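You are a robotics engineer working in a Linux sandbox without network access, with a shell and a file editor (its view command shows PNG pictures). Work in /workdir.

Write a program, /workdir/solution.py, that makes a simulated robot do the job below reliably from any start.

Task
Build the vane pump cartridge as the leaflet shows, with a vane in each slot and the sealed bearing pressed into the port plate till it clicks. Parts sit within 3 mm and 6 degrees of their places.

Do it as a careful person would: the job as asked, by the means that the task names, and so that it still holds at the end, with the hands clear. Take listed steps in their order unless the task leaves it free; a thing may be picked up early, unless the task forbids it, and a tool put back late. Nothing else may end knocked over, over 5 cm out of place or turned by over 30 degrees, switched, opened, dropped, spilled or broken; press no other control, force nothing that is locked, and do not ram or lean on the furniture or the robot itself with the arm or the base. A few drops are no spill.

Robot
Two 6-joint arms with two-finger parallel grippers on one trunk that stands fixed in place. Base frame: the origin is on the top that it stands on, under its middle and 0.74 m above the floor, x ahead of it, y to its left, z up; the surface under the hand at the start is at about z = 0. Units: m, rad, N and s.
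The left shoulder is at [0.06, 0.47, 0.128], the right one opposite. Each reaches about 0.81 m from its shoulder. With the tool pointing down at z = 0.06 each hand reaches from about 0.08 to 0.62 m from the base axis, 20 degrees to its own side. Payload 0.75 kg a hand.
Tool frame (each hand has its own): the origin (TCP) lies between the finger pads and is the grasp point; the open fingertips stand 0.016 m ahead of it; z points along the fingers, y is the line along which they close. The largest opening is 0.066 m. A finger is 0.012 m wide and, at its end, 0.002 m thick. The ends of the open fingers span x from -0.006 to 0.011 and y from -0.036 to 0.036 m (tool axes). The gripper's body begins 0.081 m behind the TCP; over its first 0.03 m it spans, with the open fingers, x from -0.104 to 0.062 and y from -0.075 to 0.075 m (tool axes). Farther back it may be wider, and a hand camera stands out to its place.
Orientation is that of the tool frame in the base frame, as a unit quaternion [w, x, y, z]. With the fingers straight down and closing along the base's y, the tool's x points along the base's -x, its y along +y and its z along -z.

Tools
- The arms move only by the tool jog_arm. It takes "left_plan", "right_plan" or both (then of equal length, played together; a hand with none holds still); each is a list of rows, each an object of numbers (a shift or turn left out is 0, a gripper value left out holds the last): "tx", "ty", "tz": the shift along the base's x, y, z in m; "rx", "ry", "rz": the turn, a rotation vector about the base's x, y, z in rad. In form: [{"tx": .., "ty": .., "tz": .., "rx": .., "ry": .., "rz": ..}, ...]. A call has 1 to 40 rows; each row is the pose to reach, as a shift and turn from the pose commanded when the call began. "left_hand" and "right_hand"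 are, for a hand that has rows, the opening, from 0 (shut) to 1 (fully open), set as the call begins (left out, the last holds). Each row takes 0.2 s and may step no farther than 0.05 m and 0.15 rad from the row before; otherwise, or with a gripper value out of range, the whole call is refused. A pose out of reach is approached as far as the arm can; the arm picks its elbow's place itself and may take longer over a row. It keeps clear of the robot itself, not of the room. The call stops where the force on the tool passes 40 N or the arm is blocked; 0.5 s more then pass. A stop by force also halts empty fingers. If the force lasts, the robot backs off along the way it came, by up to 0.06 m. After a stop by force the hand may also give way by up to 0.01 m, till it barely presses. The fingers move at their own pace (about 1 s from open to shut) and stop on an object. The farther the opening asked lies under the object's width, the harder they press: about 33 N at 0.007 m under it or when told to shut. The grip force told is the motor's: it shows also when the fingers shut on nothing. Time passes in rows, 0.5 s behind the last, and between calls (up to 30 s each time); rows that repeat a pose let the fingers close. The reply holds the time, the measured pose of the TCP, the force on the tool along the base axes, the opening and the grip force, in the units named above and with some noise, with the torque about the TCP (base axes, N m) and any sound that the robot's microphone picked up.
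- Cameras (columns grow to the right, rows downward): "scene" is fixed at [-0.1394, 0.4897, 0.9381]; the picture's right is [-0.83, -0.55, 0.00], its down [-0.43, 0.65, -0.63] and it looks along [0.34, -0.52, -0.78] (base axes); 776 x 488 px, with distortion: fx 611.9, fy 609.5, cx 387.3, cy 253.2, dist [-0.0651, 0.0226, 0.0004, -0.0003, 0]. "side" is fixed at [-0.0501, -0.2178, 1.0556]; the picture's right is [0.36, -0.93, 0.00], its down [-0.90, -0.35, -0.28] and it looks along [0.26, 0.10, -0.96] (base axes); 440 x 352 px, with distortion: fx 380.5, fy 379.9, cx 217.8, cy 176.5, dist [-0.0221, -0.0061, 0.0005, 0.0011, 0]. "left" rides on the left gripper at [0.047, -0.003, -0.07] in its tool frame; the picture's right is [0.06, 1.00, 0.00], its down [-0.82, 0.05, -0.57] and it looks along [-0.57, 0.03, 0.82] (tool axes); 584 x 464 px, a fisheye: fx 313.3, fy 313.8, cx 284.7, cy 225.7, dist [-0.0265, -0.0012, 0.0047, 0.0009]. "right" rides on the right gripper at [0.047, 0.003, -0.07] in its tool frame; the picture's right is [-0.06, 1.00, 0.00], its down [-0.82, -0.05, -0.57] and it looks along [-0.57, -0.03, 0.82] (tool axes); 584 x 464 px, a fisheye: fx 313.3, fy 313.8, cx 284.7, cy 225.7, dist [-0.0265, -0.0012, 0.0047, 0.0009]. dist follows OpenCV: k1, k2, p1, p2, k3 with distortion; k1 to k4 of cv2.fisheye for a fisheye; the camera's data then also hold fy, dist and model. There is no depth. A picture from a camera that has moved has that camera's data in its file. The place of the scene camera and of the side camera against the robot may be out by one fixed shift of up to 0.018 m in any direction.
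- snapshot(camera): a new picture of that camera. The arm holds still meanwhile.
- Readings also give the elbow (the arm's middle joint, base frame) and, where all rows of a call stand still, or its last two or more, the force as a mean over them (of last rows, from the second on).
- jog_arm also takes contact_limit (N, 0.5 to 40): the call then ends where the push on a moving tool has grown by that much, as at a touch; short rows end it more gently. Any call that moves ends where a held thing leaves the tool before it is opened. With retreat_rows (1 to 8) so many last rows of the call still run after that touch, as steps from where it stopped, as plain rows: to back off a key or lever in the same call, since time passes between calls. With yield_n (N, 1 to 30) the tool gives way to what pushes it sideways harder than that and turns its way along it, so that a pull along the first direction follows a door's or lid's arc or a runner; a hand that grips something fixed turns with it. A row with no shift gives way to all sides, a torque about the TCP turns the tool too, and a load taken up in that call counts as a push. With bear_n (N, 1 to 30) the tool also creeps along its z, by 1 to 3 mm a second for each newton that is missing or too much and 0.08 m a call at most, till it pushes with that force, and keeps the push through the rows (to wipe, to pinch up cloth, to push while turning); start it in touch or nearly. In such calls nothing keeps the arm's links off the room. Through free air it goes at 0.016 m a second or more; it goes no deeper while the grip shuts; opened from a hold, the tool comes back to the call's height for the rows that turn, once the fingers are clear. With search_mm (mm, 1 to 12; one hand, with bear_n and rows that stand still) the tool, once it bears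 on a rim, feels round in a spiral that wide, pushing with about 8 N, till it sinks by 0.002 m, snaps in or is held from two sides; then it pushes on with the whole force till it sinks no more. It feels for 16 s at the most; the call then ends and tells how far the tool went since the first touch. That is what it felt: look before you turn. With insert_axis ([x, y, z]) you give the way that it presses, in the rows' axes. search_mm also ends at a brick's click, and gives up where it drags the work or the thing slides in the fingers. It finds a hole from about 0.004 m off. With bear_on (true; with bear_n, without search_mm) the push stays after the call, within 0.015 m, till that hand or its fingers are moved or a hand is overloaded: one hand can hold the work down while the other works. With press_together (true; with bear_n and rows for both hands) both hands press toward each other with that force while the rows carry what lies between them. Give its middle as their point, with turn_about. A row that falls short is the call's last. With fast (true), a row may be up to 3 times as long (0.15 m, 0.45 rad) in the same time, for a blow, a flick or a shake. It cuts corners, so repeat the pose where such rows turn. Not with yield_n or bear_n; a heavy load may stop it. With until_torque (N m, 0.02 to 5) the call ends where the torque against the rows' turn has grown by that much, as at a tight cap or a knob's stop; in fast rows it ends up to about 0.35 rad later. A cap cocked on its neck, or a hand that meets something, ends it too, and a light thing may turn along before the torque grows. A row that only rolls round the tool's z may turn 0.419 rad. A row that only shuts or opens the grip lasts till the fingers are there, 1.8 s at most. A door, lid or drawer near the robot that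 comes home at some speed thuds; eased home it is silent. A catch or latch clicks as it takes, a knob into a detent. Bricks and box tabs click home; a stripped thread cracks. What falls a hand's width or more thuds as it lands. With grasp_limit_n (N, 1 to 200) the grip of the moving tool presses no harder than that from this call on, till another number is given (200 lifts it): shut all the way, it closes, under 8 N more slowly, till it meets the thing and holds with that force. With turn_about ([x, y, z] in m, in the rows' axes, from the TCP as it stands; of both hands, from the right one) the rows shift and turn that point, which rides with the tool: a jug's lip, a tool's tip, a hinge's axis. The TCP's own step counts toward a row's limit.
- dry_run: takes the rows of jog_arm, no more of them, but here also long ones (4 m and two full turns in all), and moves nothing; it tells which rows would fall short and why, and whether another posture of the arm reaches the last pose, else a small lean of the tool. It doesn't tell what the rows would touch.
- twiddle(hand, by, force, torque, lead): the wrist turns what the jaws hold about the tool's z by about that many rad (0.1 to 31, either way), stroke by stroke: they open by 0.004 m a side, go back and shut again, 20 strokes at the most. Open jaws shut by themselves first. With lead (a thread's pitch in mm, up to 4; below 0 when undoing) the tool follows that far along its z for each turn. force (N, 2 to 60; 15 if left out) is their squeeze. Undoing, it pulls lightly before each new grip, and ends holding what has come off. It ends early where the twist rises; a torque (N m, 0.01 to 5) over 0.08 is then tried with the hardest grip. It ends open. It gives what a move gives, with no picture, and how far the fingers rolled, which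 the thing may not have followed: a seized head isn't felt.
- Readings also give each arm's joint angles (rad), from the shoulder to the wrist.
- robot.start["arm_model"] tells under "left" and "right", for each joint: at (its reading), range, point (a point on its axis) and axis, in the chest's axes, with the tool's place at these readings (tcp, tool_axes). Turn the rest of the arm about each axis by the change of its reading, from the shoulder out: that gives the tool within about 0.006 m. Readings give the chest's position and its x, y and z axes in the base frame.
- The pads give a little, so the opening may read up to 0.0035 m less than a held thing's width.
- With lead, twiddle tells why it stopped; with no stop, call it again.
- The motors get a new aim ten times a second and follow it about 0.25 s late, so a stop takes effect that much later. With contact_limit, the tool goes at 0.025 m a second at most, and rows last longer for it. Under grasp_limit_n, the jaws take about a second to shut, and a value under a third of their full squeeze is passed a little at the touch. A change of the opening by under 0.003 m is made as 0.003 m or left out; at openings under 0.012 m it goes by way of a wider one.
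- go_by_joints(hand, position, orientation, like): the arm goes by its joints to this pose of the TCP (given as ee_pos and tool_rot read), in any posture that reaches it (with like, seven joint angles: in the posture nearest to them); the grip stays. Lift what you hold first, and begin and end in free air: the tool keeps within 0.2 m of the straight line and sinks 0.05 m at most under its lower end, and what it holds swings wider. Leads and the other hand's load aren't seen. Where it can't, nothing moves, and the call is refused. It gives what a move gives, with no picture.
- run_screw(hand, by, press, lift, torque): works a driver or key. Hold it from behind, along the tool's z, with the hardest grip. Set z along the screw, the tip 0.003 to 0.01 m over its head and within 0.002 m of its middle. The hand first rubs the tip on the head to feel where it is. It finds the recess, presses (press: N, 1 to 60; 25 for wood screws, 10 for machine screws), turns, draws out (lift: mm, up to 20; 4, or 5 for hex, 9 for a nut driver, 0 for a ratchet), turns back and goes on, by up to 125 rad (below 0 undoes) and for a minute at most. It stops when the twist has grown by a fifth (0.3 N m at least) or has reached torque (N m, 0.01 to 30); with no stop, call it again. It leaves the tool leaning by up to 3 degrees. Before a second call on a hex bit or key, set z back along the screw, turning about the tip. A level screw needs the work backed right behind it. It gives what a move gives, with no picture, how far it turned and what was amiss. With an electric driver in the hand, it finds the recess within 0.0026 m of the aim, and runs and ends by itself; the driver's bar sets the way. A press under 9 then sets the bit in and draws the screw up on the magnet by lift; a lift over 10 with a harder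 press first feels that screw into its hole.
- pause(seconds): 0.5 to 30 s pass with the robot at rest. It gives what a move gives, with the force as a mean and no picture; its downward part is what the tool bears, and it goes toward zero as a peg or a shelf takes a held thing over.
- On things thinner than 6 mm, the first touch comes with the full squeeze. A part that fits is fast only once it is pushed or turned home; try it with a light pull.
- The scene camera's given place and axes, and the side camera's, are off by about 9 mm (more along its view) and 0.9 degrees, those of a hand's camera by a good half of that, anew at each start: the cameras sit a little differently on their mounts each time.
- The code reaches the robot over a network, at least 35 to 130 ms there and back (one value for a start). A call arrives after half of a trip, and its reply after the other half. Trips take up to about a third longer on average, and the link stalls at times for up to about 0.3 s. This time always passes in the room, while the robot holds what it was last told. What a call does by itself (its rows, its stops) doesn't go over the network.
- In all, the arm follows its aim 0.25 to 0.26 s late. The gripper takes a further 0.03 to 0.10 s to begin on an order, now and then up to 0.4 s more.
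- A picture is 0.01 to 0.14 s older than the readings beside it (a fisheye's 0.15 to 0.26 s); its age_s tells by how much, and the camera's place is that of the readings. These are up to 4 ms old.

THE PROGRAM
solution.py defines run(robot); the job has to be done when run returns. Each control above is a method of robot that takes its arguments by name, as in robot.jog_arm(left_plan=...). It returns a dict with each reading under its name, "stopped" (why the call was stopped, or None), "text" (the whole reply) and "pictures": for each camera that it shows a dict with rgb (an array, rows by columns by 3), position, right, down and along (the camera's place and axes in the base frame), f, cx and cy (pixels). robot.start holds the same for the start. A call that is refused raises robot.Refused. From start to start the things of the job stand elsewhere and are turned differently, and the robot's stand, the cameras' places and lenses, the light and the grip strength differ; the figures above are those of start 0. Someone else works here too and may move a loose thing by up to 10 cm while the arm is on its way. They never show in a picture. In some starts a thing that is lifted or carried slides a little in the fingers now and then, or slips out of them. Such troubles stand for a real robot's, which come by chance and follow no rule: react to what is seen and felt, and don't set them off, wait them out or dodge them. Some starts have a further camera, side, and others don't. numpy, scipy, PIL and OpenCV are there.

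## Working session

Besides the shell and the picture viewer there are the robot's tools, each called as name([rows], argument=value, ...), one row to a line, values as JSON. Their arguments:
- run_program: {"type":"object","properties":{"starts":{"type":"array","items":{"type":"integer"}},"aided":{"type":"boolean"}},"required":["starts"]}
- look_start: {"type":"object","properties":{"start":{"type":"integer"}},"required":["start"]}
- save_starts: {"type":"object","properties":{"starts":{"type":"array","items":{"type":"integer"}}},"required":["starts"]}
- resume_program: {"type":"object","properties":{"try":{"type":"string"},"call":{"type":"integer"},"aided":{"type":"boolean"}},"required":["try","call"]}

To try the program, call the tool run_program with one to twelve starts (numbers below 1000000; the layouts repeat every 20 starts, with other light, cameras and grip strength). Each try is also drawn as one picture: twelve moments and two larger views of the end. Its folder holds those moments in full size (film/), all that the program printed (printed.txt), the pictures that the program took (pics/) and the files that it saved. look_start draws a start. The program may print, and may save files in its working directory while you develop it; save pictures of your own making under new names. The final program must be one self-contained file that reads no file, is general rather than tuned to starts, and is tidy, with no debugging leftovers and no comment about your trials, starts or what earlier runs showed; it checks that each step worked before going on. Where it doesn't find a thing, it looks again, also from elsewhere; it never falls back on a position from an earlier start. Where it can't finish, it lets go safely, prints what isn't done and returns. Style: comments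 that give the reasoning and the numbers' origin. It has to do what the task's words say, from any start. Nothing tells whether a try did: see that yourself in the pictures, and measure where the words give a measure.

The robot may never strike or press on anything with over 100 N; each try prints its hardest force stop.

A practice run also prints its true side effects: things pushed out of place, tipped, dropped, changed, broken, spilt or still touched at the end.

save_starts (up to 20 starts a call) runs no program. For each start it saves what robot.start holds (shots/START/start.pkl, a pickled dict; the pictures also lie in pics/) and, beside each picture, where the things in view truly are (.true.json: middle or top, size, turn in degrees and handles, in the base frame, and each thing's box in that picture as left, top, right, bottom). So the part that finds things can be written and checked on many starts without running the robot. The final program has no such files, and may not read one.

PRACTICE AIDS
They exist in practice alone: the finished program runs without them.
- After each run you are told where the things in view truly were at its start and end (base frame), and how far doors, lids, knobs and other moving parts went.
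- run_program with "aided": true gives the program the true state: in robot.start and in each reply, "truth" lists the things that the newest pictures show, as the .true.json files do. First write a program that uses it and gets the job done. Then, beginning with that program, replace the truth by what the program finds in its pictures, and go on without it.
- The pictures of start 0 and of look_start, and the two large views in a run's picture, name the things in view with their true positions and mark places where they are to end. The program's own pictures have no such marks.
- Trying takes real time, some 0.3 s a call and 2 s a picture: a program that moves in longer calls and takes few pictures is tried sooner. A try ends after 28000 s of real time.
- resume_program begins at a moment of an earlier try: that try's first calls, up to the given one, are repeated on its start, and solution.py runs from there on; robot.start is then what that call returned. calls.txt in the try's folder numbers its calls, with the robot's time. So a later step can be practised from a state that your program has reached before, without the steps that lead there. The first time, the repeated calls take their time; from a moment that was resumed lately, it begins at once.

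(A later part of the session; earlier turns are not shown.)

```bash
cd /workdir/dev; cat p4_survey.py p5_plan.py
```

```text
# --------------------------------------------------------------------------------------
# Finding the things, and calibrating the arms on them
# --------------------------------------------------------------------------------------

# How far the entries of Arm.errors are expected to lie from zero: joint offsets, the give of
# four joints (per N m), and the tool's own place.
ERROR_SPREAD = np.r_[np.full(6, 2 * DEG), np.array([0.3, 0.3, 1, 1]) * DEG, np.full(3, 3 * MM), np.full(3, 0.5 * DEG)]


FAINT, SURE = 0.2, 0.55         # merits of a search: look-alikes reach 0.4, the things themselves 0.7 to 2


def guesses_round(model, T):
    """T and its turns about the model's axis that a search on the plan can't tell from it."""
    if model.disc:
        return turned(T, model.period, 7.5)
    return [T, T @ spin(np.pi / 2)] if model is FIXTURE else [T]


def agreed(views, model, T, others, slack):
    """Fits a guess in the nearest views that show much of it; the best fit comes first."""
    fits = []
    for view in sorted(views, key=lambda v: norm(v.T[:3, 3] - T[:3, 3])):
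        P, _, _ = visible_edges(view, model, T, others)
        if len(P) > 0.4 * len(model.outline(apply(inverse(T), view.T[:3, 3]) / MM)) and norm(view.T[:3, 3] - T[:3, 3]) < 0.55 and len(fits) < 4:
            fits.append(fit_roughly(view, model, [T] if fits else guesses_round(model, T), others, slack))
            T = fits[0].T
    return sorted(fits, key=lambda f: -f.score)


def fit_roughly(view, model, guesses, others, slack):
    """slack: 1 where the arm is calibrated (good to 8 mm and 2 degrees), 3 before that."""
    tipped = tilt_of(guesses[0]) > 15 * DEG             # which way, the search tells only roughly
    spread = slack * np.array([8, 8, 6, 2 + 3 * tipped, 2 + 3 * tipped, 3])
    found = fit_best(view, model, guesses, spread, round(5000 * slack * MM / norm(view.T[:3, 3] - guesses[0][:3, 3])), others)
    return fit(view, model, found.T, spread, others, reach=10 if slack > 1 else 6) if slack > 1 or tipped else found


def black_patches(view, others):
    """Where the view has black patches of a vane's size: for each, a point on its line of sight
    and that line's direction.  The point is at the height of the face that the patch lies on."""
    black = ((view.blackness(view.channels[..., 0]) > 0.8) & view.free).astype(np.float32)
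    response = cv2.GaussianBlur(black, (0, 0), 3.5) - cv2.GaussianBlur(black, (0, 0), 13)
    eye, patches = view.T[:3, 3], []
    while response.max() > 0.2 and len(patches) < 24:
        at = cv2.minMaxLoc(response)[3]
        cv2.circle(response, at, 14, 0, -1)
        ray = view.T[:3, :3] @ view.ray(at)
        if ray[2] > -0.55:                  # too far off, or beyond the bench
            continue
        ray /= -ray[2]
        # A vane's middle is about 7 mm over what it lies on.
        trail = eye + ray * (eye[2] - np.arange(90, 6, -1)[:, None] * MM)
        lands = np.any([model.solid(apply(inverse(T), trail - 7.5 * MM * UP) / MM) for model, T in others if model.solid], 0)
        middle = trail[lands.argmax() if lands.any() else -1]
        if all(norm(middle[:2] - T[:2, 3]) > {VANE: 0.012, MAST: 0.06, FOOT: 0.11}.get(model, 0) for model, T in others):
            patches.append((middle + 7 * MM * ray, ray))
    return patches


def likely_places(view, model, others, fallen):
    """Lists of (score, pose), one for each way in which the thing may lie: on the bench and, if
    it may have fallen, on the other things."""
    if isinstance(model, Vane):
        slid = [max((slide(view, model, T, 8) for T in turned(shift(*foot - model.middle[2] * (ray + UP)), np.pi, 15)),
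                    key=lambda f: f.score) for foot, ray in black_patches(view, others)]
        return [[(f.score, f.T) for f in slid]]
    plan = Plan(view)
    covered = [plan.under(other, T) for other, T in others]
    free = np.ones(plan.x.shape, bool) & ~np.any(covered, 0)
    lists = [plan.search(model, rest, free) for rest in model.rests]
    if fallen:
        lists += [[place for (other, T), cells in zip(others, covered) if cells.any() for height in other.ledges
                   for place in plan.search(model, shift(z=T[2, 3] + height * MM) @ rest, cells)] for rest in model.rests]
    return lists


def merit_of(model, fits):
    """The sum of the scores over what chance gives, so that a look-alike that fits from one side
    only loses.  A hole may have a vane's outline, but is not as black; the ring, the plate and
    the bearing have outlines in common, but only the plate is brass."""
    merit = 0
    for f in fits:
        colour = 1
        if isinstance(model, Vane):
            inside = f.view.colours(f.T, model.middle / MM + model.high * [[-0.5, 0, 0.2], [0, 0, 0.3], [0.5, 0, 0.2]])
            colour = f.view.blackness(inside.mean(1).max(initial=0))
        elif model.disc and (f.view.brassiness(f.T, model.top[:, :3] * [0.85, 0.85, 1]) > 0.6) != (model is PLATE):
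            colour = 0.5
        merit += colour * f.score - 0.4
    return merit


def search(views, model, others=(), slack=1, fallen=False, guesses=()):
    """The merit of the likeliest place of a thing, and its fits there, best first.  A merit
    under FAINT means that the thing isn't in the views."""
    places = list(guesses)
    for lists in zip(*(likely_places(view, model, others, fallen) for view in views)):
        tried = []
        for _, T in sorted(sum(lists, []), key=lambda place: -place[0]):
            if len(tried) < 3 and all(norm(T[:3, 3] - t[:3, 3]) > 0.02 for t in tried):
                tried.append(T)
        places += tried
    best = (0, [])
    for T in places:
        fits = agreed(views, model, T, others, slack)
        log('    %s merit %.2f' % (model.name, merit_of(model, fits)), T[:3, 3] / MM, fits and fits[0].T[:3, 3] / MM, ['%.2f' % f.score for f in fits])
        # A fit has found something else if it has left the height of its guess by more than the
        # arm can err, or has come to lie on a like thing that is known.
        if fits and abs((fits[0].T - T)[2, 3]) < 0.018 * slack and all(
                norm((fits[0].T - known)[:2, 3]) > 0.009 for other, known in others if other.name == model.name):
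            best = max(best, (merit_of(model, fits), fits), key=lambda rated: rated[0])
    return best


def rack_places(rack):
    return [rack @ shift((k - 2.5) * RACK_PITCH * MM, 0, RACK_FLOOR * MM) @ spin(np.pi / 2) for k in range(6)]


def slot_is_filled(view, T):
    """Whether there is a vane at T in a view from straight above: an empty slot shows the brass
    plate under it."""
    points = list(product(np.linspace(0, 5.5, 6), (-1.2, 0, 1.2), [VANE_H]))
    log('   slot', len(view.colours(T, points)), 'brassy %.2f' % view.brassiness(T, points))
    return len(view.colours(T, points)) > 12 and view.brassiness(T, points) < 0.25


def faces_are_clear(view, fixture, rotor):
    """Whether, seen from straight above, nothing lies on the ring and the rotor or leans out of a
    slot.  Within 1.5 mm a vane's edge changes the brightness nearly fourfold, a reflection on
    the steel less than twofold."""
    paths = ([(fixture, arc(36.5, DECK + RING_H, 190, span=(a + 15, a + 165))) for a in (0, 180)]
             + [(rotor, arc(22, ROTOR_FACE, 24, span=(a + 14, a + 46))) for a in range(0, 360, 60)]
             + [(rotor, arc(10.3, ROTOR_FACE, 130))])
    greys = [np.log(view.colours(T, path).mean(1) + 15) for T, path in paths]
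    log('   faces', np.array([abs(grey[3:] - grey[:-3]).max(initial=0) for grey in greys]))
    return all(abs(grey[3:] - grey[:-3]).max(initial=0) < np.log(2.2) for grey in greys)


def find_leaflet(views):
    """The leaflet's pose to about 12 mm: where it is brighter inside its outline than outside."""
    up = LEAFLET_SLOPE / norm(LEAFLET_SLOPE)
    rim = [(t * LEAFLET_SLOPE + [0, y, 0], up * (1 - 2 * t)) for t in (0, 1) for y in np.linspace(-190, 190, 6)]
    rim += [(t * LEAFLET_SLOPE + [0, 210 * s, 0], np.array([0, -s, 0])) for t in (0.1, 0.35, 0.6, 0.85) for s in (1, -1)]
    pairs = np.array([[point + s * 12 * inward for point, inward in rim] for s in (1, -1)]) * MM
    spots = np.stack(np.meshgrid(np.arange(0.35, 0.75, 0.012), np.arange(-0.5, 0.5, 0.012), 0), -1).reshape(-1, 3)
    yaws = np.arange(-30, 31, 3) * DEG
    score = np.zeros((len(yaws), len(spots)))
    for view in views:
        paper = cv2.morphologyEx(view.channels[..., 0], cv2.MORPH_CLOSE, np.ones((7, 7)))      # without the print
        for k, yaw in enumerate(yaws):
            P = apply(inverse(view.T), apply(spin(yaw), pairs)[:, :, None] + spots).astype(np.float32)
            uv = view.project(P).astype(np.float32)
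            inner, outer = (cv2.remap(paper, at[..., 0], at[..., 1], cv2.INTER_NEAREST) + 1 for at in uv)
            score[k] += (np.clip(inner / outer - 1, -0.25, 0.25) * view.sees(uv).all(0)).sum(0)
    k, j = np.unravel_index(score.argmax(), score.shape)
    log('leaflet', score.max(), spots[j], yaws[k] / DEG)
    return pose(None, spots[j]) @ spin(yaws[k])


def calibrate(arms, sightings):
    """Fits both arms' errors so that each thing stands flat on the bench, in one place for
    all views.  sightings: for each model, its fits."""
    terms = []
    for k, (model, fits) in enumerate(sightings.items()):
        for f in fits:
            R, p = f.seen[:3, :3], f.seen[:3, 3]
            apart = yaw_of(fits[0].T) - yaw_of(f.T)
            seen = f.seen @ spin(apart - wrap(apart, model.period))
            carry = np.block([[R, np.cross(p, R.T).T], [np.zeros((3, 3)), R]])
            # On top of the fit's own scatter: play in the joints, and 0.4 % of the distance.
            scatter = carry @ np.linalg.inv(f.information) @ carry.T + np.diag((UNITS * np.repeat([0.3, 0.12], 3)) ** 2)
            scatter[:3, :3] += np.outer(p, p) * 0.004 ** 2
            terms.append((k, f.view, seen, np.linalg.inv(np.linalg.cholesky(scatter))))
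    views = {view for _, view, _, _ in terms}
    first = np.array([[*fits[0].T[:2, 3], yaw_of(fits[0].T)] for fits in sightings.values()])

    def unpack(x):
        return dict(zip(arms, x[:32].reshape(2, 16) * ERROR_SPREAD)), first + x[32:].reshape(-1, 3) * 0.01

    def misfit(x):
        errors, places = unpack(x)
        cameras = {view: view.arm.tool_at(view.q, errors[view.arm]) @ view.arm.mount for view in views}
        things = [inverse(shift(*p[:2]) @ spin(p[2])) for p in places]
        return np.concatenate([x[:32]] + [W @ untwist(seen @ things[k] @ cameras[view]) for k, view, seen, W in terms])

    start = np.r_[np.concatenate([arm.errors / ERROR_SPREAD for arm in arms]), np.zeros(first.size)]
    solved = least_squares(misfit, start, loss="soft_l1", f_scale=2.0, max_nfev=15)
    errors, places = unpack(solved.x)
    log('calibrated', len(terms), 'rms %.2f' % np.sqrt(np.mean(solved.fun[32:] ** 2)), 'prior %.1f' % (solved.fun[:32] ** 2).sum())
    for arm in arms:
        arm.errors = errors[arm]
    return {model: shift(*p[:2]) @ spin(p[2]) for model, p in zip(sightings, places)}


# --------------------------------------------------------------------------------------
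# Choosing the arm and the grasp
# --------------------------------------------------------------------------------------

PICK_RISE = 45          # mm: the hand comes down on a part from this high
# The corners of the gripper's body and of its camera (in the tool's frame).
HAND_CORNERS = np.array([(x, s * y, z) for x, y, z in ((-104, 75, -81), (62, 75, -81), (65, 25, -58), (78, 25, -77))
                         for s in (1, -1)]) * MM


class Thing:
    def __init__(self, model, T):
        self.model, self.T = model, T
        self.handled = False            # once it has been in the fingers, it may have fallen anywhere


class Grasp:
    """A way to hold a part (mm and degrees in the part's frame).

    The fingers close across width at the point at, their tips down to the height floor, and
    stand gap clear of it on either side when open.  The hand is turned by yaw, and leans about
    its closing line: towards its camera for a lean below zero.
    """

    def __init__(self, at, floor, width, gap, yaw, lean, cost):
        height = floor + 7 * np.cos(lean * DEG) + 5 * abs(np.sin(lean * DEG))
        self.tool = shift(at[0] * MM, at[1] * MM, height * MM) @ spin(yaw * DEG) @ pitch(lean * DEG) @ DOWN @ inverse(PADS)
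        self.width, self.opening, self.cost = width, width + 2 * gap, cost


def hand_clearance(points, opening):
    """How far (mm) the nearest of the points (m, in the tool's frame) is from the hand.  The
    body and the camera get 8 mm extra, for the arm's errors of angle."""
    x, y, back = points[:, 0] / MM, abs(points[:, 1]) / MM, 16 - points[:, 2] / MM
    out = y - opening / 2
    fingers = np.max([-back, -2.4 - 0.36 * back - x, x - np.interp(back, [0, 33, 42], [7.7, 14.3, 24]),
                      0.09 * np.minimum(back, 40) - out, out - np.interp(back, [0, 33, 42], [2.2, 16.7, 30])], 0)
    body = np.max([97 - back, -104 - x, x - 62, y - 75], 0) - 8
    camera = np.max([72 - back, 25 - x, x - 78, y - 32], 0) - 8
    return np.min([fingers, body, camera], initial=99)


def all_grasps():
    leans = [(lean, (lean / 20) ** 2) for lean in (-42, -35, -28, -20, -10, 0, 10, 20, 30)]
    around = range(0, 360, 15)
    grasps = {model: [Grasp((0, 0), floor, width, gap, yaw, lean, cost) for yaw in around for lean, cost in leans]
              for model, floor, width, gap in ((ROTOR, 48, 12, 10), (BEARING, 3, 28, 8))}
    # The plate is taken by its boss, best where no fingertip can catch in a port.
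    grasps[PLATE] = [Grasp((0, 0), PLATE_H + 1.5, 36, 7, yaw, lean, cost + 2 * (15 < yaw % 180 < 65))
                     for yaw in around for lean, cost in leans]
    # The ring is wider than the hand opens, so it is taken by its wall, best where both of
    # the wall's faces are parallel: on the axes of its oval bore.
    grasps[RING] = []
    for a in np.array(around) * DEG:
        at = (42 + bore(a)) / 2 * np.array([np.cos(a), np.sin(a)])
        grasps[RING] += [Grasp(at, 5, 42 - bore(a), 8, a / DEG + side, lean, 2 * cost + 2 * abs(np.sin(2 * a)))
                         for side in (90, -90) for lean, cost in leans]
    grasps = {model: [g for g in some if hand_clearance(apply(inverse(g.tool), model.cloud), g.opening) > 1]
              for model, some in grasps.items()}
    # A vane's +x side goes outwards: with the camera there, and leaning that way, the shaft
    # neither hides the slot nor meets the fingers.  They open no wider than they must, for the pins.
    grasps[VANE] = [Grasp((0, 0), 14, VANE_T, 4, 180, lean, ((lean + 12) / 15) ** 2) for lean in range(-35, 21, 5)]
    for model in FALLEN:
        grasps[model] = [fallen_grasp(model, lean, cost) for lean, cost in leans]
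    return grasps


def fallen_grasp(model, lean, cost, x=0):
    """The rotor is taken across its middle, where its weight has no lever; a vane at x from its
    middle, with the fingertips down on the bench if it lies flat."""
    if model is TOPPLED_ROTOR:
        return Grasp((0, 0), 19, 54, 6, 0, lean, cost)
    return Grasp((x, 0), max(model.high[2] - 10, 0), 2 * model.high[1], 4, 0, lean, cost)


GRASPS = all_grasps()
# To stand a part up, the hand takes it leaning back by 38 degrees, and sets it down leaning
# forward by 52: so the body first, and then the camera, stay 12 mm off the bench.
RIGHTING = {model: [fallen_grasp(model, 38, 0, x=7)] for model in FALLEN}
# The fingertips, 22 mm apart, stand on the bearing's outer race, on either side of the shaft.
PRESSES = [Grasp((0, 0), BEARING_H, 22, 0, yaw, lean, (lean / 6) ** 2) for yaw in range(0, 360, 15) for lean in (-15, -8, 0, 8)]


def room_for(tool, openings, cloud):
    """How far (mm) the hand is from the nearest point of the cloud."""
    near = apply(inverse(tool), cloud[np.linalg.norm(cloud - tool[:3, 3], axis=1) < 0.25])
    return min(hand_clearance(near, opening) for opening in openings)


def strain(arm, tool, grasp, rise, cloud):
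    """The cost of working at that tool pose and up to rise (mm) above; infinite if the arm
    can't, or if the hand would meet the bench or a point of the cloud.  As the hand comes
    straight down, its closing line has to be about level."""
    top = shift(z=rise * MM) @ tool
    lowest = apply(tool, HAND_CORNERS)[:, 2].min() / MM
    if lowest < 8 or abs(tool[2, 1]) > 0.16 or not (arm.reaches(top) and arm.reaches(tool)):
        return np.inf
    room = room_for(tool, (grasp.width, grasp.opening), cloud)
    if room < -1:                       # up to that, the cloud's own errors may be to blame
        return np.inf
    # A nearly straight elbow or wrist follows less well, and what has failed may fail again.
    snags = sum(norm((T - tool)[:3, 3]) < 0.02 and norm(rotvec(inverse(T) @ tool)) < 20 * DEG for T in arm.snags)
    return ((max(arm.stretch(top) - 0.55, 0) / 0.02) ** 2 + 8 * max(0.7 - arm.joints_for(tool)[4], 0)
            + 0.5 * max(6 - room, 0) + 4 * max(1 - room, 0) + 0.3 * max(25 - lowest, 0) + 3 * snags ** 2)


def alike(model, T):
    """The poses in which a part looks as it does in T."""
    return [T @ spin(a) for a in np.arange(0, 2 * np.pi - 1e-6, model.period or 15 * DEG)]


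class Way:
    """An arm's way to carry a part from the pose start to the pose end."""

    def __init__(self, arm, grasp, start, end, cost):
        self.arm, self.grasp, self.start, self.end, self.cost = arm, grasp, start, end, cost


def holds(arms, grasps, poses, rise, cloud):
    """All (cost, arm, grasp, pose) that are possible at one of the poses, cheapest first."""
    tried = [(g.cost + strain(arm, T @ g.tool, g, rise, cloud), arm, g, T) for arm in arms for g in grasps for T in poses]
    return sorted((h for h in tried if h[0] < np.inf), key=lambda h: h[0])


def direct_way(model, start, endings, cloud):
    """The cheapest way from start to one of the endings (see holds) in one grasp, or None."""
    best = None
    for cost, arm, grasp, end in endings:
        if best and cost >= best.cost - 0.3:
            break
        for T in alike(model, start):
            total = cost + strain(arm, T @ grasp.tool, grasp, PICK_RISE, cloud)
            if total < (best.cost if best else np.inf):
                best = Way(arm, grasp, T, end, total)
    return best


def way_to_the_bench(model, beginnings, endings, spots, cloud):
    """The way from one of the beginnings to one of the spots from which there is a direct way
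    on to one of the endings, or None."""
    best = None
    for extra, spot in spots if beginnings and endings else ():
        if best and extra >= best.cost - beginnings[0][0] - endings[0][0] - 1:
            break
        for end in turned(spot, 2 * np.pi, 30):
            first = min(((cost + strain(arm, end @ g.tool, g, PICK_RISE, cloud), arm, g, T) for cost, arm, g, T in beginnings[:3]),
                        key=lambda h: h[0])
            onward = first[0] < np.inf and direct_way(model, end, endings[:3], cloud)
            if onward and extra + first[0] + onward.cost < (best.cost if best else np.inf):
                best = Way(*first[1:], end, extra + first[0] + onward.cost)
    return best


def free_spots(model, things, near):
    """Free places on the bench for a part, with their cost, cheapest first."""
    taken = np.vstack([apply(t.T, t.model.cloud) for t in things])[:, :2]
    spots = []
    for x, y in product(np.arange(0.12, 0.46, 0.02), np.arange(-0.36, 0.37, 0.02)):
        room = np.linalg.norm(taken - [x, y], axis=1).min() - model.high[0] * MM
        if room > 0.035 and not any(t.model.covers(apply(inverse(t.T), [x, y, 0]) / MM) for t in things):
            spots.append((10 * norm(near[:2] - [x, y]) + 50 * max(0.06 - room, 0), shift(x, y)))
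    return sorted(spots, key=lambda s: s[0])
```

```bash
cd /workdir/dev; sed -n 1,330p p6_job.py
```

```text
# --------------------------------------------------------------------------------------
# The job
# --------------------------------------------------------------------------------------

ORDER = [RING, ROTOR] + [VANE] * 6 + [PLATE, BEARING]          # as on the leaflet
CARRY = 0.125           # things travel this high: the finished cartridge is 104 mm tall
DETOUR = 3              # the cost (see strain) of setting a part down and taking it afresh
PATIENCE = 20           # steps that one part may take; with nothing amiss it takes two or three
# Where the right hand looks over the bench from: x, y, and its yaw and lean in degrees.
STATIONS = [(0.28, -0.44, 90, 0), (0.28, -0.27, 90, 0), (0.2, -0.16, 15, -20), (0.28, -0.1, 90, 0)]
# The places that it looks at more closely for what those looks have missed.
NOOKS = [(0.42, -0.08), (0.16, -0.1), (0.48, -0.32), (0.24, -0.36), (0.03, -0.24)]
# How it looks at a place: degrees aside of the arm's heading, lean, distance.
ROUND = [(0, 0, 0.25), (50, 0, 0.25), (-50, 0, 0.25)]
ROUND_FIXTURE = [(45, -4, 0.22), (0, 6, 0.2), (-45, -4, 0.22), (0, -29, 0.25)]


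class Seat:
    """Where a part goes (mm).

    height: of its underside over the bench when it is home.  From there: entry, where it
    meets its fit; caught, from where it slides home by itself; release, where it is let go;
    rest, where it then stays; clear, from where on it may swing.  push: how far the command
    goes on past the release, to seat it.  slack: how far it may be off when it enters (mm and
    degrees), well within the chamfers.
    """

    def __init__(self, height, entry, caught, release, rest, clear, push, slack):
        self.height, self.entry, self.caught, self.release, self.rest = height, entry, caught, release, rest
        self.clear, self.push, self.slack = clear, push, np.array(slack)


SEATS = {
    RING: Seat(DECK, PIN_TOP - DECK, 20, 0, 0, 68, 3, (0.7, 0.7, 3, 1.2, 1.2, 0.9)),
    ROTOR: Seat(DECK - STUB, RING_H, 7, 0, 0, 57, 3, (0.8, 0.8, 3, 1.2, 1.2, 2)),
    VANE: Seat(DECK, RING_H, 18, 13, 0, 67, 0, (0.9, 0.7, 2.5, 1.2, 2, 1.5)),
    PLATE: Seat(DECK + RING_H, SHAFT_TOP - ROTOR_FACE, 7, 0, 0, 67, 3, (0.7, 0.7, 3, 1.2, 1.2, 0.9)),
    BEARING: Seat(DECK + RING_H + SEAT_FLOOR, SHAFT_TOP - ROTOR_FACE - SEAT_FLOOR, 9, 4, 1, 53, 0, (0.6, 0.6, 3, 1.2, 1.2, 99)),
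}


def carry_along(things, T):
    """Moves a group of things so that the first one is at T."""
    change = T @ inverse(things[0].T)
    for thing in things:
        thing.T = rigid(change @ thing.T)


class Hold:
    """A part in the fingers.  T is its pose in the tool's frame, as last measured; gripped is
    the one that the next measurement starts from."""

    def __init__(self, arm, grasp, thing):
        self.arm, self.grasp, self.thing = arm, grasp, thing
        self.T = self.gripped = shift(y=-self.off_centre(thing.T)) @ inverse(arm.tool) @ thing.T

    def off_centre(self, place):
        """How far a part at that place is from midway between the fingers, where they bring it."""
        return (inverse(self.arm.tool) @ place @ self.grasp.tool)[1, 3]

    @property
    def place(self):
        return self.arm.tool @ self.T

    def tool_for(self, place):
        return place @ inverse(self.T)

    def check(self):
        if self.arm.opening < self.grasp.width - 3.5:          # the pads give by up to that much
            raise Setback(f"the {self.thing.model.name} has slipped out")

    def measure(self, view):
        """Finds the part in the fingers: it may have slid down there, swung about the pads or
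        turned about its axis."""
        self.check()
        model, tool = self.thing.model, self.arm.tool
        expected = tool @ self.gripped
        if len(visible_edges(view, model, expected)[0]) < 25:       # the fingers hide it
            return

        def worth(f):
            """A move has to fit better than none, and can't be one through a finger."""
            return f.score * (abs(self.off_centre(f.T)) < 0.003) - 8 * norm((f.T - expected)[:3, 3])

        spread = (0.7, 0.8, 2.5, 1.5, 2.5, 1.5)
        found = max((fit_best(view, model, [shift(z=-slid * MM) @ expected], spread, reach)
                     for slid, reach in ((0, 5), (0, 24), (5, 10), (10, 10))), key=worth)
        if worth(found) < 0.55:
            swung = [tool @ PADS @ pitch(a * DEG) @ inverse(PADS) @ self.gripped for a in range(-30, 31, 6)]
            wide = fit_best(view, model, swung, (1.5, 1.5, 4, 4, 4, 4), 24)
            log('  wide %.2f %.2f' % (found.score, wide.score))
            found = wide if worth(wide) > worth(found) + 0.1 else found
        turn = further_turn(view, model, found.T) if model.disc and model.period else 0
        if abs(turn) > 1.5 * DEG:
            log('  turn %.0f' % (turn / DEG))
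            found = fit(view, model, found.T @ spin(turn), spread, reach=3)
        log('  held', model.name, 'score %.2f n %d' % (found.score, found.count), untwist(inverse(self.place) @ found.T) / UNITS, 'w %.1f y %.1f' % (view.opening, self.off_centre(found.T) / MM))
        show(view, model, found.T)
        if found.score < 0.3:
            raise Setback(f"the {model.name} has turned in the fingers")
        if found.score > 0.5:
            self.T = rigid(inverse(tool) @ found.T)
            if norm(untwist(inverse(self.gripped) @ self.T) / UNITS) > 5:
                self.gripped = self.T


class Job:
    def __init__(self, robot):
        self.arms = [Arm(robot, side) for side in ("right", "left")]
        self.busy = None                # the arm that is out over the bench
        self.hold = None                # what it holds
        self.things = []                # all whose place is known
        self.stack = []                 # of these, the fixture and what is seated on it
        self.racked = []                # and the rack with the vanes still in it
        self.missing = []               # groups of things that have to be found again

    def thing(self, model):
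        return next(t for t in self.things if t.model is model)

    def others(self, *but):
        return [(t.model, t.T) for t in self.things if t not in but]

    def cloud(self, *but):
        return np.vstack([np.empty((0, 3))] + [apply(T, model.cloud) for model, T in self.others(*but)])

    def spots(self, thing):
        return free_spots(thing.model, [t for t in self.things if t is not thing], self.stack[0].T[:3, 3])

    def lose(self, things):
        self.things = [t for t in self.things if t not in things]
        self.missing.append(things)

    # ---- the arms take turns

    def park(self, arm):
        arm.travel(shift(0.3, arm.shoulder[1], 0.27) @ DOWN, 0.2)

    def use(self, arm):
        if self.busy not in (None, arm):
            self.park(self.busy)
        self.busy = arm

    # ---- looking round

    def sweep(self, arm):
        self.use(arm)
        arm.grip(MAX_OPENING)
        views = []
        for x, y, yaw, lean in STATIONS:
            arm.travel(shift(x, y * arm.sense, 0.28) @ spin(yaw * arm.sense * DEG) @ pitch(lean * DEG) @ DOWN, 0.2)
            views.append(arm.look())
        return views

    def circle(self, point, arm=None, sides=ROUND):
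        """Views of a point from several sides, by the nearer arm if none is given."""
        arm = arm or min(self.arms, key=lambda a: norm(a.shoulder - point))
        self.use(arm)
        arm.grip(MAX_OPENING)
        heading, cloud, views = np.arctan2(*(point - arm.shoulder)[1::-1]), self.cloud(), []
        for aside, lean, distance in sides:
            # Leaning further, and from further back, the hand reaches what is far off.
            poses = [arm.facing(point, heading + arm.sense * aside * DEG, (lean - more) * DEG, distance + 0.002 * more)
                     for more in range(0, 50, 5)]
            goal = next((T for T in poses if arm.reaches(T) and T[2, 3] > 0.135 and room_for(T, [MAX_OPENING], cloud) > 20), None)
            if goal is not None:
                arm.travel(goal, CARRY)
                views.append(arm.look())
        return views

    def looks(self, arms):
        """Set after set of views of the bench, for as long as they are asked for."""
        for arm in arms:
            yield self.sweep(arm)
        for arm, (x, y) in product(arms, NOOKS):
            yield self.circle(np.array([x, y * arm.sense, 0]), arm)

    def survey(self):
        """Calibrates the arms on the fixture and finds all things."""
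        self.things = [Thing(MAST, np.eye(4))] + [Thing(FOOT, shift(*arm.shoulder[:2])) for arm in self.arms]
        self.missing = []
        # The arms may start close together over the middle, so both draw back first.
        for arm in self.arms:
            arm.take_command()
            self.park(arm)
            if not any(arm.find_mount() for _ in range(3)):
                raise Setback(f"the {arm.side} camera does not show its fingers")
            log('mount', arm.mount[:3, 3] / MM)
        views, sightings = [], {FIXTURE: []}
        for arm in self.arms:
            for own in self.looks([arm]):
                views += own
                merit, fits = search(own, FIXTURE, slack=3)
                if merit > SURE:
                    break
            else:
                raise Unfinished("the fixture is nowhere to be seen")
            # These views are from the postures in which the arm will work.
            close = self.circle(np.r_[fits[0].T[:2, 3], DECK * MM], arm, ROUND_FIXTURE)
            fits += [fit_roughly(view, FIXTURE, [fits[0].T], (), 3) for view in close]
            fits = [f for f in fits if f.score > 0.6]
            if len(fits) < 3:
                raise Setback(f"the {arm.side} camera has not seen the fixture well enough")
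            sightings[FIXTURE] += fits

        def recalibrate():
            places = calibrate(self.arms, sightings)
            for view in {*views, *(f.view for fits in sightings.values() for f in fits)}:
                view.T = view.arm.tool_at(view.q) @ view.arm.mount
            return places

        fixture = Thing(FIXTURE, recalibrate()[FIXTURE])
        self.things += [fixture, Thing(LEAFLET, find_leaflet(views))]
        # The ring's outline also fits the plate, so the plate is taken out of the search first.
        best, unseen = {}, []
        for model in (RACK, BLOCK, PLATE, RING, ROTOR, BEARING):
            merit, fits = search(views, model, self.others())
            if merit > SURE:
                best[model] = fits[0]
                self.things.append(Thing(model, fits[0].T))
                if model not in (ROTOR, BEARING) and fits[0].score > 0.6:
                    sightings[model] = [f for f in fits if f.score > 0.6]
            elif model is not BLOCK:            # which is only in the way
                unseen.append(Thing(model, fits[0].T if merit > FAINT else shift(0.3)))
        places = {**{model: levelled(f.T) for model, f in best.items()}, **recalibrate()}
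        for thing in self.things:
            thing.T = places.get(thing.model, thing.T)
            log(thing.model.name, untwist(thing.T) / UNITS)
        self.things += unseen
        rack = self.thing(RACK)
        self.racked = [rack] + sorted((Thing(VANE, T) for T in rack_places(rack.T)), key=lambda t: t.T[1, 3])
        self.things += self.racked[1:]
        for thing in unseen:
            self.lose(self.racked if thing is rack else [thing])
        self.stack = [fixture]

    def find(self, group):
        """Looks for a thing where it was last, and then all over the bench."""
        thing = group[0]
        if self.inspect(thing):
            return
        kinds = [model for model in (RACK, *SEATS, *FALLEN) if model.name == thing.model.name]
        last = thing.T
        guesses = {thing.model: [last, shift(z=-last[2, 3]) @ last]}
        if VANE in kinds:
            guesses[VANE] = guesses.get(VANE, []) + [T for T in rack_places(self.racked[0].T)
                                                     if all(norm(T[:3, 3] - t.T[:3, 3]) > 0.01 for t in self.racked[1:])]

        def likeliest(views):
            return max(((*search(views, model, self.others(), fallen=thing.handled, guesses=guesses.get(model, ())), model)
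                        for model in kinds), key=lambda found: found[0])

        for views in chain([self.circle(last[:3, 3] * [1, 1, 0])], self.looks(sorted(self.arms, key=lambda a: a is not self.busy))):
            merit, fits, model = likeliest(views)
            if FAINT < merit < 2 * SURE:
                merit, fits, model = likeliest(self.circle(fits[0].T[:3, 3]) + [fits[0].view])
            if merit > SURE:
                break
        else:
            raise Unfinished(f"the {thing.model.name} is nowhere to be seen")
        log('=== found', model.name, model.high, 'merit %.2f' % merit, untwist(fits[0].T) / UNITS)
        for f in fits: show(f.view, model, f.T, self.others())
        thing.model = model
        carry_along(group, min(alike(model, levelled(fits[0].T)), key=lambda T: norm(rotvec(inverse(last) @ T))))
        self.missing.remove(group)
        self.things += group

    # ---- measuring close up

    def sight(self, view, things, spread, reach, hidden_by=(), least=0.3):
        """Measures where a thing, or a group of them, stands now; False if it isn't there.

        A thing in its place scores 0.35 in the poorest light, the bare bench under 0.1.
        """
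        first = things[0]
        model = Group(things) if len(things) > 1 else first.model
        others = [(other, T) for other, T in self.others(*things) if norm(T[:2, 3] - first.T[:2, 3]) < 0.2] + list(hidden_by)
        found = fit_best(view, model, [levelled(first.T)], spread, reach, others)
        log('  sight', first.model.name, len(things), 'score %.2f n %d' % (found.score, found.count), untwist(inverse(first.T) @ found.T) / UNITS, 'tilt %.1f' % (tilt_of(found.T) / DEG))
        show(view, model, found.T, others)
        if found.score < least or found.count < 20:
            return False
        carry_along(things, found.T)
        return True

    def sight_rotor(self, view, hidden_by=()):
        """Measures how the seated rotor, which is free to turn, stands now."""
        turning = self.stack[2:]
        T, others = levelled(turning[0].T), self.others(turning[0]) + list(hidden_by)
        fits = [fit(view, ROTOR, T @ spin(a * DEG), (0.4, 0.4, 0.2, 0.1, 0.1, 2), others, reach=4) for a in (0, -6, 6)]
        # A wider turn has to show on a good part of the rotor.
        found = max(fits, key=lambda f: f.score - (0.05 + 15 / (f.count + 1)) * (f is not fits[0]))
        log('  rotor', ['%.2f' % f.score for f in fits], 'n %d' % found.count, untwist(inverse(turning[0].T) @ found.T) / UNITS)
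        show(view, ROTOR, found.T, others)
        if found.score > 0.45 and found.count >= 20:
            carry_along(turning, found.T)

    def homes(self, model):
        """The poses in which a part of that kind sits in a seat that is still empty."""
        if model is VANE:
            slots = [T @ shift(VANE_R * MM, 0, STUB * MM) for T in alike(ROTOR, self.thing(ROTOR).T)]
            return [T for T in slots if all(norm(T[:3, 3] - t.T[:3, 3]) > 0.01 for t in self.stack if t.model is VANE)]
        # On the leaflet the rotor's slots stand at 30 degrees to the line of the pins.
        return [self.stack[0].T @ shift(z=SEATS[model].height * MM) @ spin(30 * DEG if model is ROTOR else 0)]

    def inspect(self, thing):
        """If the part that is due was last seen over a seat, looks down on it; if it sits there,
        it joins the stack."""
        model, arm = thing.model, self.busy

        def home():
            return min(self.homes(model), key=lambda T: norm(T[:2, 3] - thing.T[:2, 3]))

        if model is not self.due or norm(home()[:2, 3] - thing.T[:2, 3]) > 0.015:
            return False
        top, cloud = np.r_[self.stack[0].T[:2, 3], (DECK + RING_H) * MM], self.cloud()
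        poses = [arm.facing(top, yaw * DEG, lean * DEG, 0.16, lean * DEG) for yaw in range(0, 360, 15) for lean in (15, 25, 35)]
        poses = [T for T in poses if arm.reaches(T) and room_for(T, [MAX_OPENING], cloud) > 15]
        if not poses:
            self.use(next(other for other in self.arms if other is not arm))
            raise Setback("the hand can't look down on the fixture")
        arm.travel(min(poses, key=lambda T: norm(arm.joints_for(T) - arm.q)), CARRY)
        arm.grip(MAX_OPENING)
        view = arm.look()
        if not self.sight(view, self.stack, (3, 3, 3, 0.7, 0.7, 1.5), 14, [(model, home())]):
            raise Setback("the fixture is not to be seen")
        if model is VANE:
            self.sight_rotor(view)
            seen = Thing(model, home())
```

```bash
cd /workdir/dev; sed -n 331,660p p6_job.py
```

```text
            seated = slot_is_filled(view, seen.T) and faces_are_clear(view, self.stack[0].T, self.thing(ROTOR).T)
        else:
            seen = Thing(model, home() @ shift(z=SEATS[model].rest * MM))
            # From above, chamfers make a part look up to 3 mm lower than it is.
            seated = (self.sight(view, [seen], (1, 1, 4, 1.5, 1.5, 3), 5, least=0.45)
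                      and np.all(abs(untwist(shift(z=2 * MM) @ inverse(home()) @ seen.T) / UNITS)
                                 < (3, 3, 4.6, 4, 4, 8 if model.period else 180)))
        log(' seated', seated, untwist(inverse(home()) @ seen.T) / UNITS)
        if seated:
            thing.T = home() @ shift(z=SEATS[model].rest * MM) @ spin(yaw_of(inverse(home()) @ seen.T) * (model is ROTOR))
            self.missing.remove([thing])
            self.things.append(thing)
            self.stack.append(thing)
        return seated

    # ---- picking up and setting down

    def pick(self, thing, way):
        arm, grasp = way.arm, way.grasp
        self.use(arm)
        thing.T, arm.intent = way.start, way.start @ grasp.tool
        group = self.racked if thing in self.racked else [thing]

        def sight(spread, reach):
            if not self.sight(arm.look(), group, spread, reach):
                self.lose(group)
                raise Setback(f"the {group[0].model.name} is not where it was")

        arm.grip(grasp.opening)
        tool = thing.T @ grasp.tool
        back = max(CARRY + 0.01 - apply(tool, TIP)[2], 0.05) / tool[2, 2]
        arm.travel(arm.pulled_in(tool @ shift(z=back)), CARRY)
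        sight((6, 6, 4, 1, 1, 3), 25)
        # A fallen vane is too small to tell its height by, so the fingertips feel for the bench.
        short = 4 if thing.model is FLAT_VANE else 0
        for k in range(7):
            above = short if k else 22
            arm.land(shift(z=above * MM) @ levelled(thing.T) @ grasp.tool, PICK_RISE - above if k < 2 else 30)
            sight((2, 2, 2, 1, 1, 2), 10)
            off = untwist(inverse(shift(z=above * MM) @ levelled(thing.T) @ grasp.tool) @ arm.tool) / UNITS
            log(' pick off', off)
            if k and np.all(abs(off) < (1 + 0.1 * k) * np.array([1.2, 0.8, 1.6, 2, 2, 2])):
                break
        if short:
            arm.sink(3 * short, give=2)
            thing.T = shift(z=(arm.tool[2, 3] - (thing.T @ grasp.tool)[2, 3])) @ thing.T
        arm.grip(0, rows=7)
        thing.handled = True
        log(' closed', arm.opening, arm.reply[arm.side + '_grip_force'], arm.reply[arm.side + '_force'])
        if thing in self.racked:
            self.racked.remove(thing)
        if abs(arm.opening - grasp.width) > 3.5:
            arm.grip(grasp.opening)
            self.lose([thing])
            raise Setback(f"the fingers have missed the {thing.model.name}")
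        self.things.remove(thing)
        self.hold = Hold(arm, grasp, thing)
        arm.glide(24, hold=0)
        arm.move(arm.raised(arm.target, 0.03), step=0.015)
        log(' lifted', arm.opening, arm.reply[arm.side + '_force'])
        self.hold.measure(arm.look())

    def let_go(self):
        hold, thing = self.hold, self.hold.thing
        thing.T = hold.place
        if thing.model in FALLEN and tilt_of(thing.T) > 60 * DEG:
            thing.model, upright = FALLEN[thing.model]
            thing.T = thing.T @ inverse(upright)
        hold.arm.grip(hold.grasp.opening)
        self.hold = None
        self.things.append(thing)

    def set_down(self, place, measure=True):
        hold, arm = self.hold, self.hold.arm
        arm.travel(hold.tool_for(shift(z=PICK_RISE * MM) @ place), CARRY + 0.02)
        if measure:
            hold.measure(arm.look())
        arm.land(hold.tool_for(shift(z=12 * MM) @ place), 30)
        arm.sink(24, give=3)
        hold.check()
        self.let_go()
        arm.glide(32, hold=0)

    def put_aside(self):
        """After a setback: stands the part that was in the fingers on the bench, to be taken afresh."""
        hold, thing = self.hold, self.hold.thing
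        try:
            hold.check()
            cloud = self.cloud()
            place = next((T for _, spot in self.spots(thing) for T in turned(spot @ spin(yaw_of(hold.place)), 2 * np.pi, 30)
                          if strain(hold.arm, hold.tool_for(T), hold.grasp, PICK_RISE, cloud) < 6), None)
            if place is None:
                raise Unfinished(f"there is no room for the {thing.model.name}")
            self.set_down(place, measure=False)
        except Setback:
            if hold.arm.opening > 1.5:
                raise
            self.let_go()
        self.lose([thing])

    # ---- fitting

    def insert(self, end):
        """Brings the held part into its seat, steering by one picture of both, and lets go."""
        hold, arm, model = self.hold, self.hold.arm, self.hold.thing.model
        seat = SEATS[model]
        base = self.thing(ROTOR) if model is VANE else self.stack[0]
        home = inverse(base.T) @ shift(z=-seat.release * MM) @ end

        def over(height):
            return hold.tool_for(base.T @ shift(z=height * MM) @ home)

        def offset(height=0):
            return untwist(inverse(base.T @ shift(z=height * MM) @ home) @ hold.place) / UNITS

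        def measure(close):
            view = arm.look()
            # Close over its slot a vane is black on black.
            if close and model is VANE:
                hold.check()
            else:
                hold.measure(view)
            cover = [(model, hold.place)]
            self.sight(view, self.stack, (1, 1, 1, 0.3, 0.3, 0.4) if close else (3, 3, 3, 0.7, 0.7, 1.5), 6 if close else 14, cover, least=0.4)
            if model is VANE:
                self.sight_rotor(view, cover)

        for attempt in range(4):
            first = over(max(seat.clear, CARRY / MM - seat.height))
            if model in (RING, PLATE):
                # These hide much of the fixture, so the first look is from 70 mm aside.
                side = first[:3, 1] * np.sign(first[:3, 1] @ (arm.shoulder - first[:3, 3]))
                first = shift(*0.07 * side) @ first
            arm.travel(first, CARRY + apply(arm.tool, TIP)[2] - hold.place[2, 3])
            measure(close=False)
            for k in range(7):
                height = seat.entry + (4 if k else 13)
                arm.land(over(height), seat.clear - height)
                measure(close=True)
                off = offset(height)
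                log(' seat off', off)
                if k and np.all(abs(off) < (1 + 0.08 * k) * seat.slack):
                    break
            if np.any(abs(off) > 3 * seat.slack):
                raise Setback(f"the {model.name} can't be lined up with its seat")
            arm.sink(offset()[2] - seat.release + seat.push)
            log(' at', offset())
            for _ in range(2):
                if offset()[2] > seat.release + 5:
                    arm.feel()
                    log(' felt', offset())
            hold.check()
            if offset()[2] < seat.caught:
                if model is VANE:
                    self.tuck_in()
                self.let_go()
                self.lose([hold.thing])
                return arm.glide(32, hold=0)
            arm.rise(seat.entry + 8 - offset()[2])
        raise Setback(f"the {model.name} does not go in")

    def tuck_in(self):
        """Slides the held vane in against the end of its slot, where the leaflet shows it."""
        arm = self.hold.arm
        out = (self.hold.place - self.thing(ROTOR).T)[:2, 3]
        inwards = shift(*out * ((VANE_R - 2) * MM / norm(out) - 1))         # the last 2 mm are the push
        arm.follow(arm.straight(arm.target, inwards @ arm.target))

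    def releases(self, model):
        """The poses to which a part of that kind is brought down, one for each empty seat."""
        poses = [shift(z=SEATS[model].release * MM) @ T for T in self.homes(model)]
        if model is not VANE:
            return poses
        # A vane goes in further out, clear of the slot's end and of the ring's wall 30 to 33 mm
        # out.  It leans outwards: falling on its outer corner, it is thrown inwards, not outwards.
        rooms = [bore(yaw_of(inverse(self.stack[0].T) @ T)) - 30 for T in poses]
        return [T @ shift((1.7 + 0.3 * room) * MM) @ pitch((2 + room) * DEG) for T, room in zip(poses, rooms)]

    def take_further(self, thing):
        """Takes a part to its seat or, if no one grasp will do, to a better place on the bench.
        Tells whether there was a way."""
        model, cloud = thing.model, self.cloud(thing)
        if model in FALLEN:
            standing = [T @ FALLEN[model][1] for _, spot in self.spots(thing)[:40:4] for T in turned(spot, 2 * np.pi, 30)]
            endings = holds(self.arms, RIGHTING[model], standing, PICK_RISE, cloud)
        else:
            endings = holds(self.arms, GRASPS[model], self.releases(model), SEATS[model].clear - SEATS[model].release, cloud)
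        way = direct = direct_way(model, levelled(thing.T), endings, cloud)
        if not direct or direct.cost > 2 * DETOUR:
            beginnings = holds(self.arms, GRASPS[model], alike(model, levelled(thing.T))[:2], PICK_RISE, cloud)
            relay = way_to_the_bench(model, beginnings, endings, self.spots(thing), cloud)
            log('  costs', direct and direct.cost, relay and relay.cost)
            if relay and (not direct or relay.cost + DETOUR < direct.cost):
                way = relay
        if way:
            log('===', 'direct' if way is direct else 'relay', model.name, model.high, way.arm.side, 'lean %.0f cost %.1f' % (np.arcsin(way.grasp.tool[2, 0]) / DEG, way.cost), way.end[:2, 3])
            self.pick(thing, way)
            way.arm.intent = way.end @ way.grasp.tool
            if way is direct and model in SEATS:
                self.insert(way.end)
            else:
                self.set_down(way.end)
                if thing.model is not model:        # it was stood up, and may not have stayed so
                    self.lose([thing])
        return bool(way)

    def reach_for(self, thing, grasps, above):
        """Brings the open fingers to that height (mm) over a grasp of a seated part."""
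        ways = holds(self.arms, grasps, [thing.T], 35, self.cloud(thing))
        if not ways:
            raise Unfinished(f"no hand reaches the {thing.model.name}")
        _, arm, grasp, _ = ways[0]
        self.use(arm)
        arm.intent = thing.T @ grasp.tool
        arm.grip(grasp.opening)
        arm.travel(shift(z=0.035) @ arm.intent, CARRY)
        for k in range(7):
            self.sight(arm.look(), self.stack, (2, 2, 2, 0.5, 0.5, 1), 10, least=0.4)
            off = untwist(inverse(shift(z=above * MM) @ thing.T @ grasp.tool) @ arm.tool) / UNITS
            log(' reach off', off)
            if k > 1 and np.all(abs(off[:2]) < (1 + 0.1 * k) * np.array([1.0, 0.7])):
                break
            height = above if k else 13
            arm.land(shift(z=height * MM) @ thing.T @ grasp.tool, 35 - height)
        return arm, grasp

    @property
    def rotor_turn(self):
        """How far the rotor has turned from where the leaflet shows it."""
        return wrap(yaw_of(inverse(self.homes(ROTOR)[0]) @ self.thing(ROTOR).T), ROTOR.period)

    def square_rotor(self):
        """Turns the rotor back by its shaft, as feeling for a slot may have turned it."""
        log('=== square %.1f' % (self.rotor_turn / DEG))
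        rotor = self.thing(ROTOR)
        arm, grasp = self.reach_for(rotor, GRASPS[ROTOR], 0)
        arm.grip(0, rows=7)
        back = rotor.T @ spin(-self.rotor_turn) @ inverse(rotor.T)
        arm.follow([arm.joints_for(blend(arm.target, back @ arm.target, t)) for t in (0.5, 1)], hold=2)
        arm.grip(grasp.opening)
        carry_along(self.stack[2:], back @ rotor.T)
        self.lose([self.stack.pop()])               # so that it is all looked at again
        arm.glide(32, hold=0)

    def press_bearing(self):
        """Pushes the bearing down with the fingertips, harder and harder till it clicks."""
        bearing = self.thing(BEARING)
        arm, grasp = self.reach_for(bearing, PRESSES, 4)
        # Each step adds about 4 N; the robot's own stop at 40 N ends the pressing at the latest.
        for _ in range(14):
            arm.glide(-4)
            log(' press', untwist(inverse(bearing.T @ grasp.tool) @ arm.tool) / UNITS, arm.reply[arm.side + '_force'])
            if self.clicked:
                return arm.rise(35)
        raise Setback("the bearing has not clicked")

    # ---- step by step

    @property
    def due(self):
        """The kind of part that goes on next; None when all are on."""
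        return (ORDER + [None])[len(self.stack) - 1]

    @property
    def clicked(self):
        return self.due is None and any(sound in arm.heard for arm in self.arms for sound in ("snap", "click"))

    def step(self):
        """Does the next thing that the state of the job calls for."""
        if not self.stack:
            self.survey()
        elif self.hold:
            self.put_aside()
        elif self.missing:
            self.find(self.missing[0])
        elif self.due is PLATE and abs(self.rotor_turn) > 3.5 * DEG:
            self.square_rotor()
        elif self.due:
            for arm in self.arms:
                arm.heard = ""
            loose = [t for t in self.things if t.model.name == self.due.name and t not in self.stack]
            if not any(self.take_further(t) for t in sorted(loose, key=lambda t: t in self.racked)):
                raise Unfinished(f"no hand can bring the {self.due.name} to its seat")
        else:
            self.press_bearing()

    def back_off(self):
        """Takes the hand, and what it holds, straight up from where a step has failed."""
        if self.busy:
            self.busy.snags.append(self.busy.intent)
            lowest = min(apply(self.busy.tool, TIP)[2], self.hold.place[2, 3] if self.hold else 1)
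            self.busy.rise(np.clip((CARRY - lowest) / MM, 8, 60))

    def build(self):
        steps, failed = Counter(), False
        while not (self.stack and self.clicked):
            steps[len(self.stack)] += 1
            if steps[len(self.stack)] > PATIENCE:
                raise Unfinished("too many setbacks")
            try:
                if failed:
                    self.back_off()
                failed = False
                self.step()
            except Setback as setback:
                print("Setback:", setback)
                log('=== SETBACK', setback)
                failed = True

    def stand_clear(self):
        """Stands what is still held on the bench, and parks the arm."""
        for _ in range(3):
            try:
                self.back_off()
                if self.hold:
                    self.put_aside()
                return self.use(None)
            except (Setback, Unfinished) as trouble:
                print("While standing clear:", trouble)


def run(robot):
    job = Job(robot)
    try:
        job.build()
        print("Done: all parts are seen in their seats, and the bearing has clicked home.")
    except Unfinished as reason:
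        unfitted = Counter(model.name for model in ORDER[max(len(job.stack) - 1, 0):])
        print(f"Not done, as {reason}.  Not fitted: {dict(unfitted)}.  The bearing is not pressed home.")
    job.stand_clear()
```

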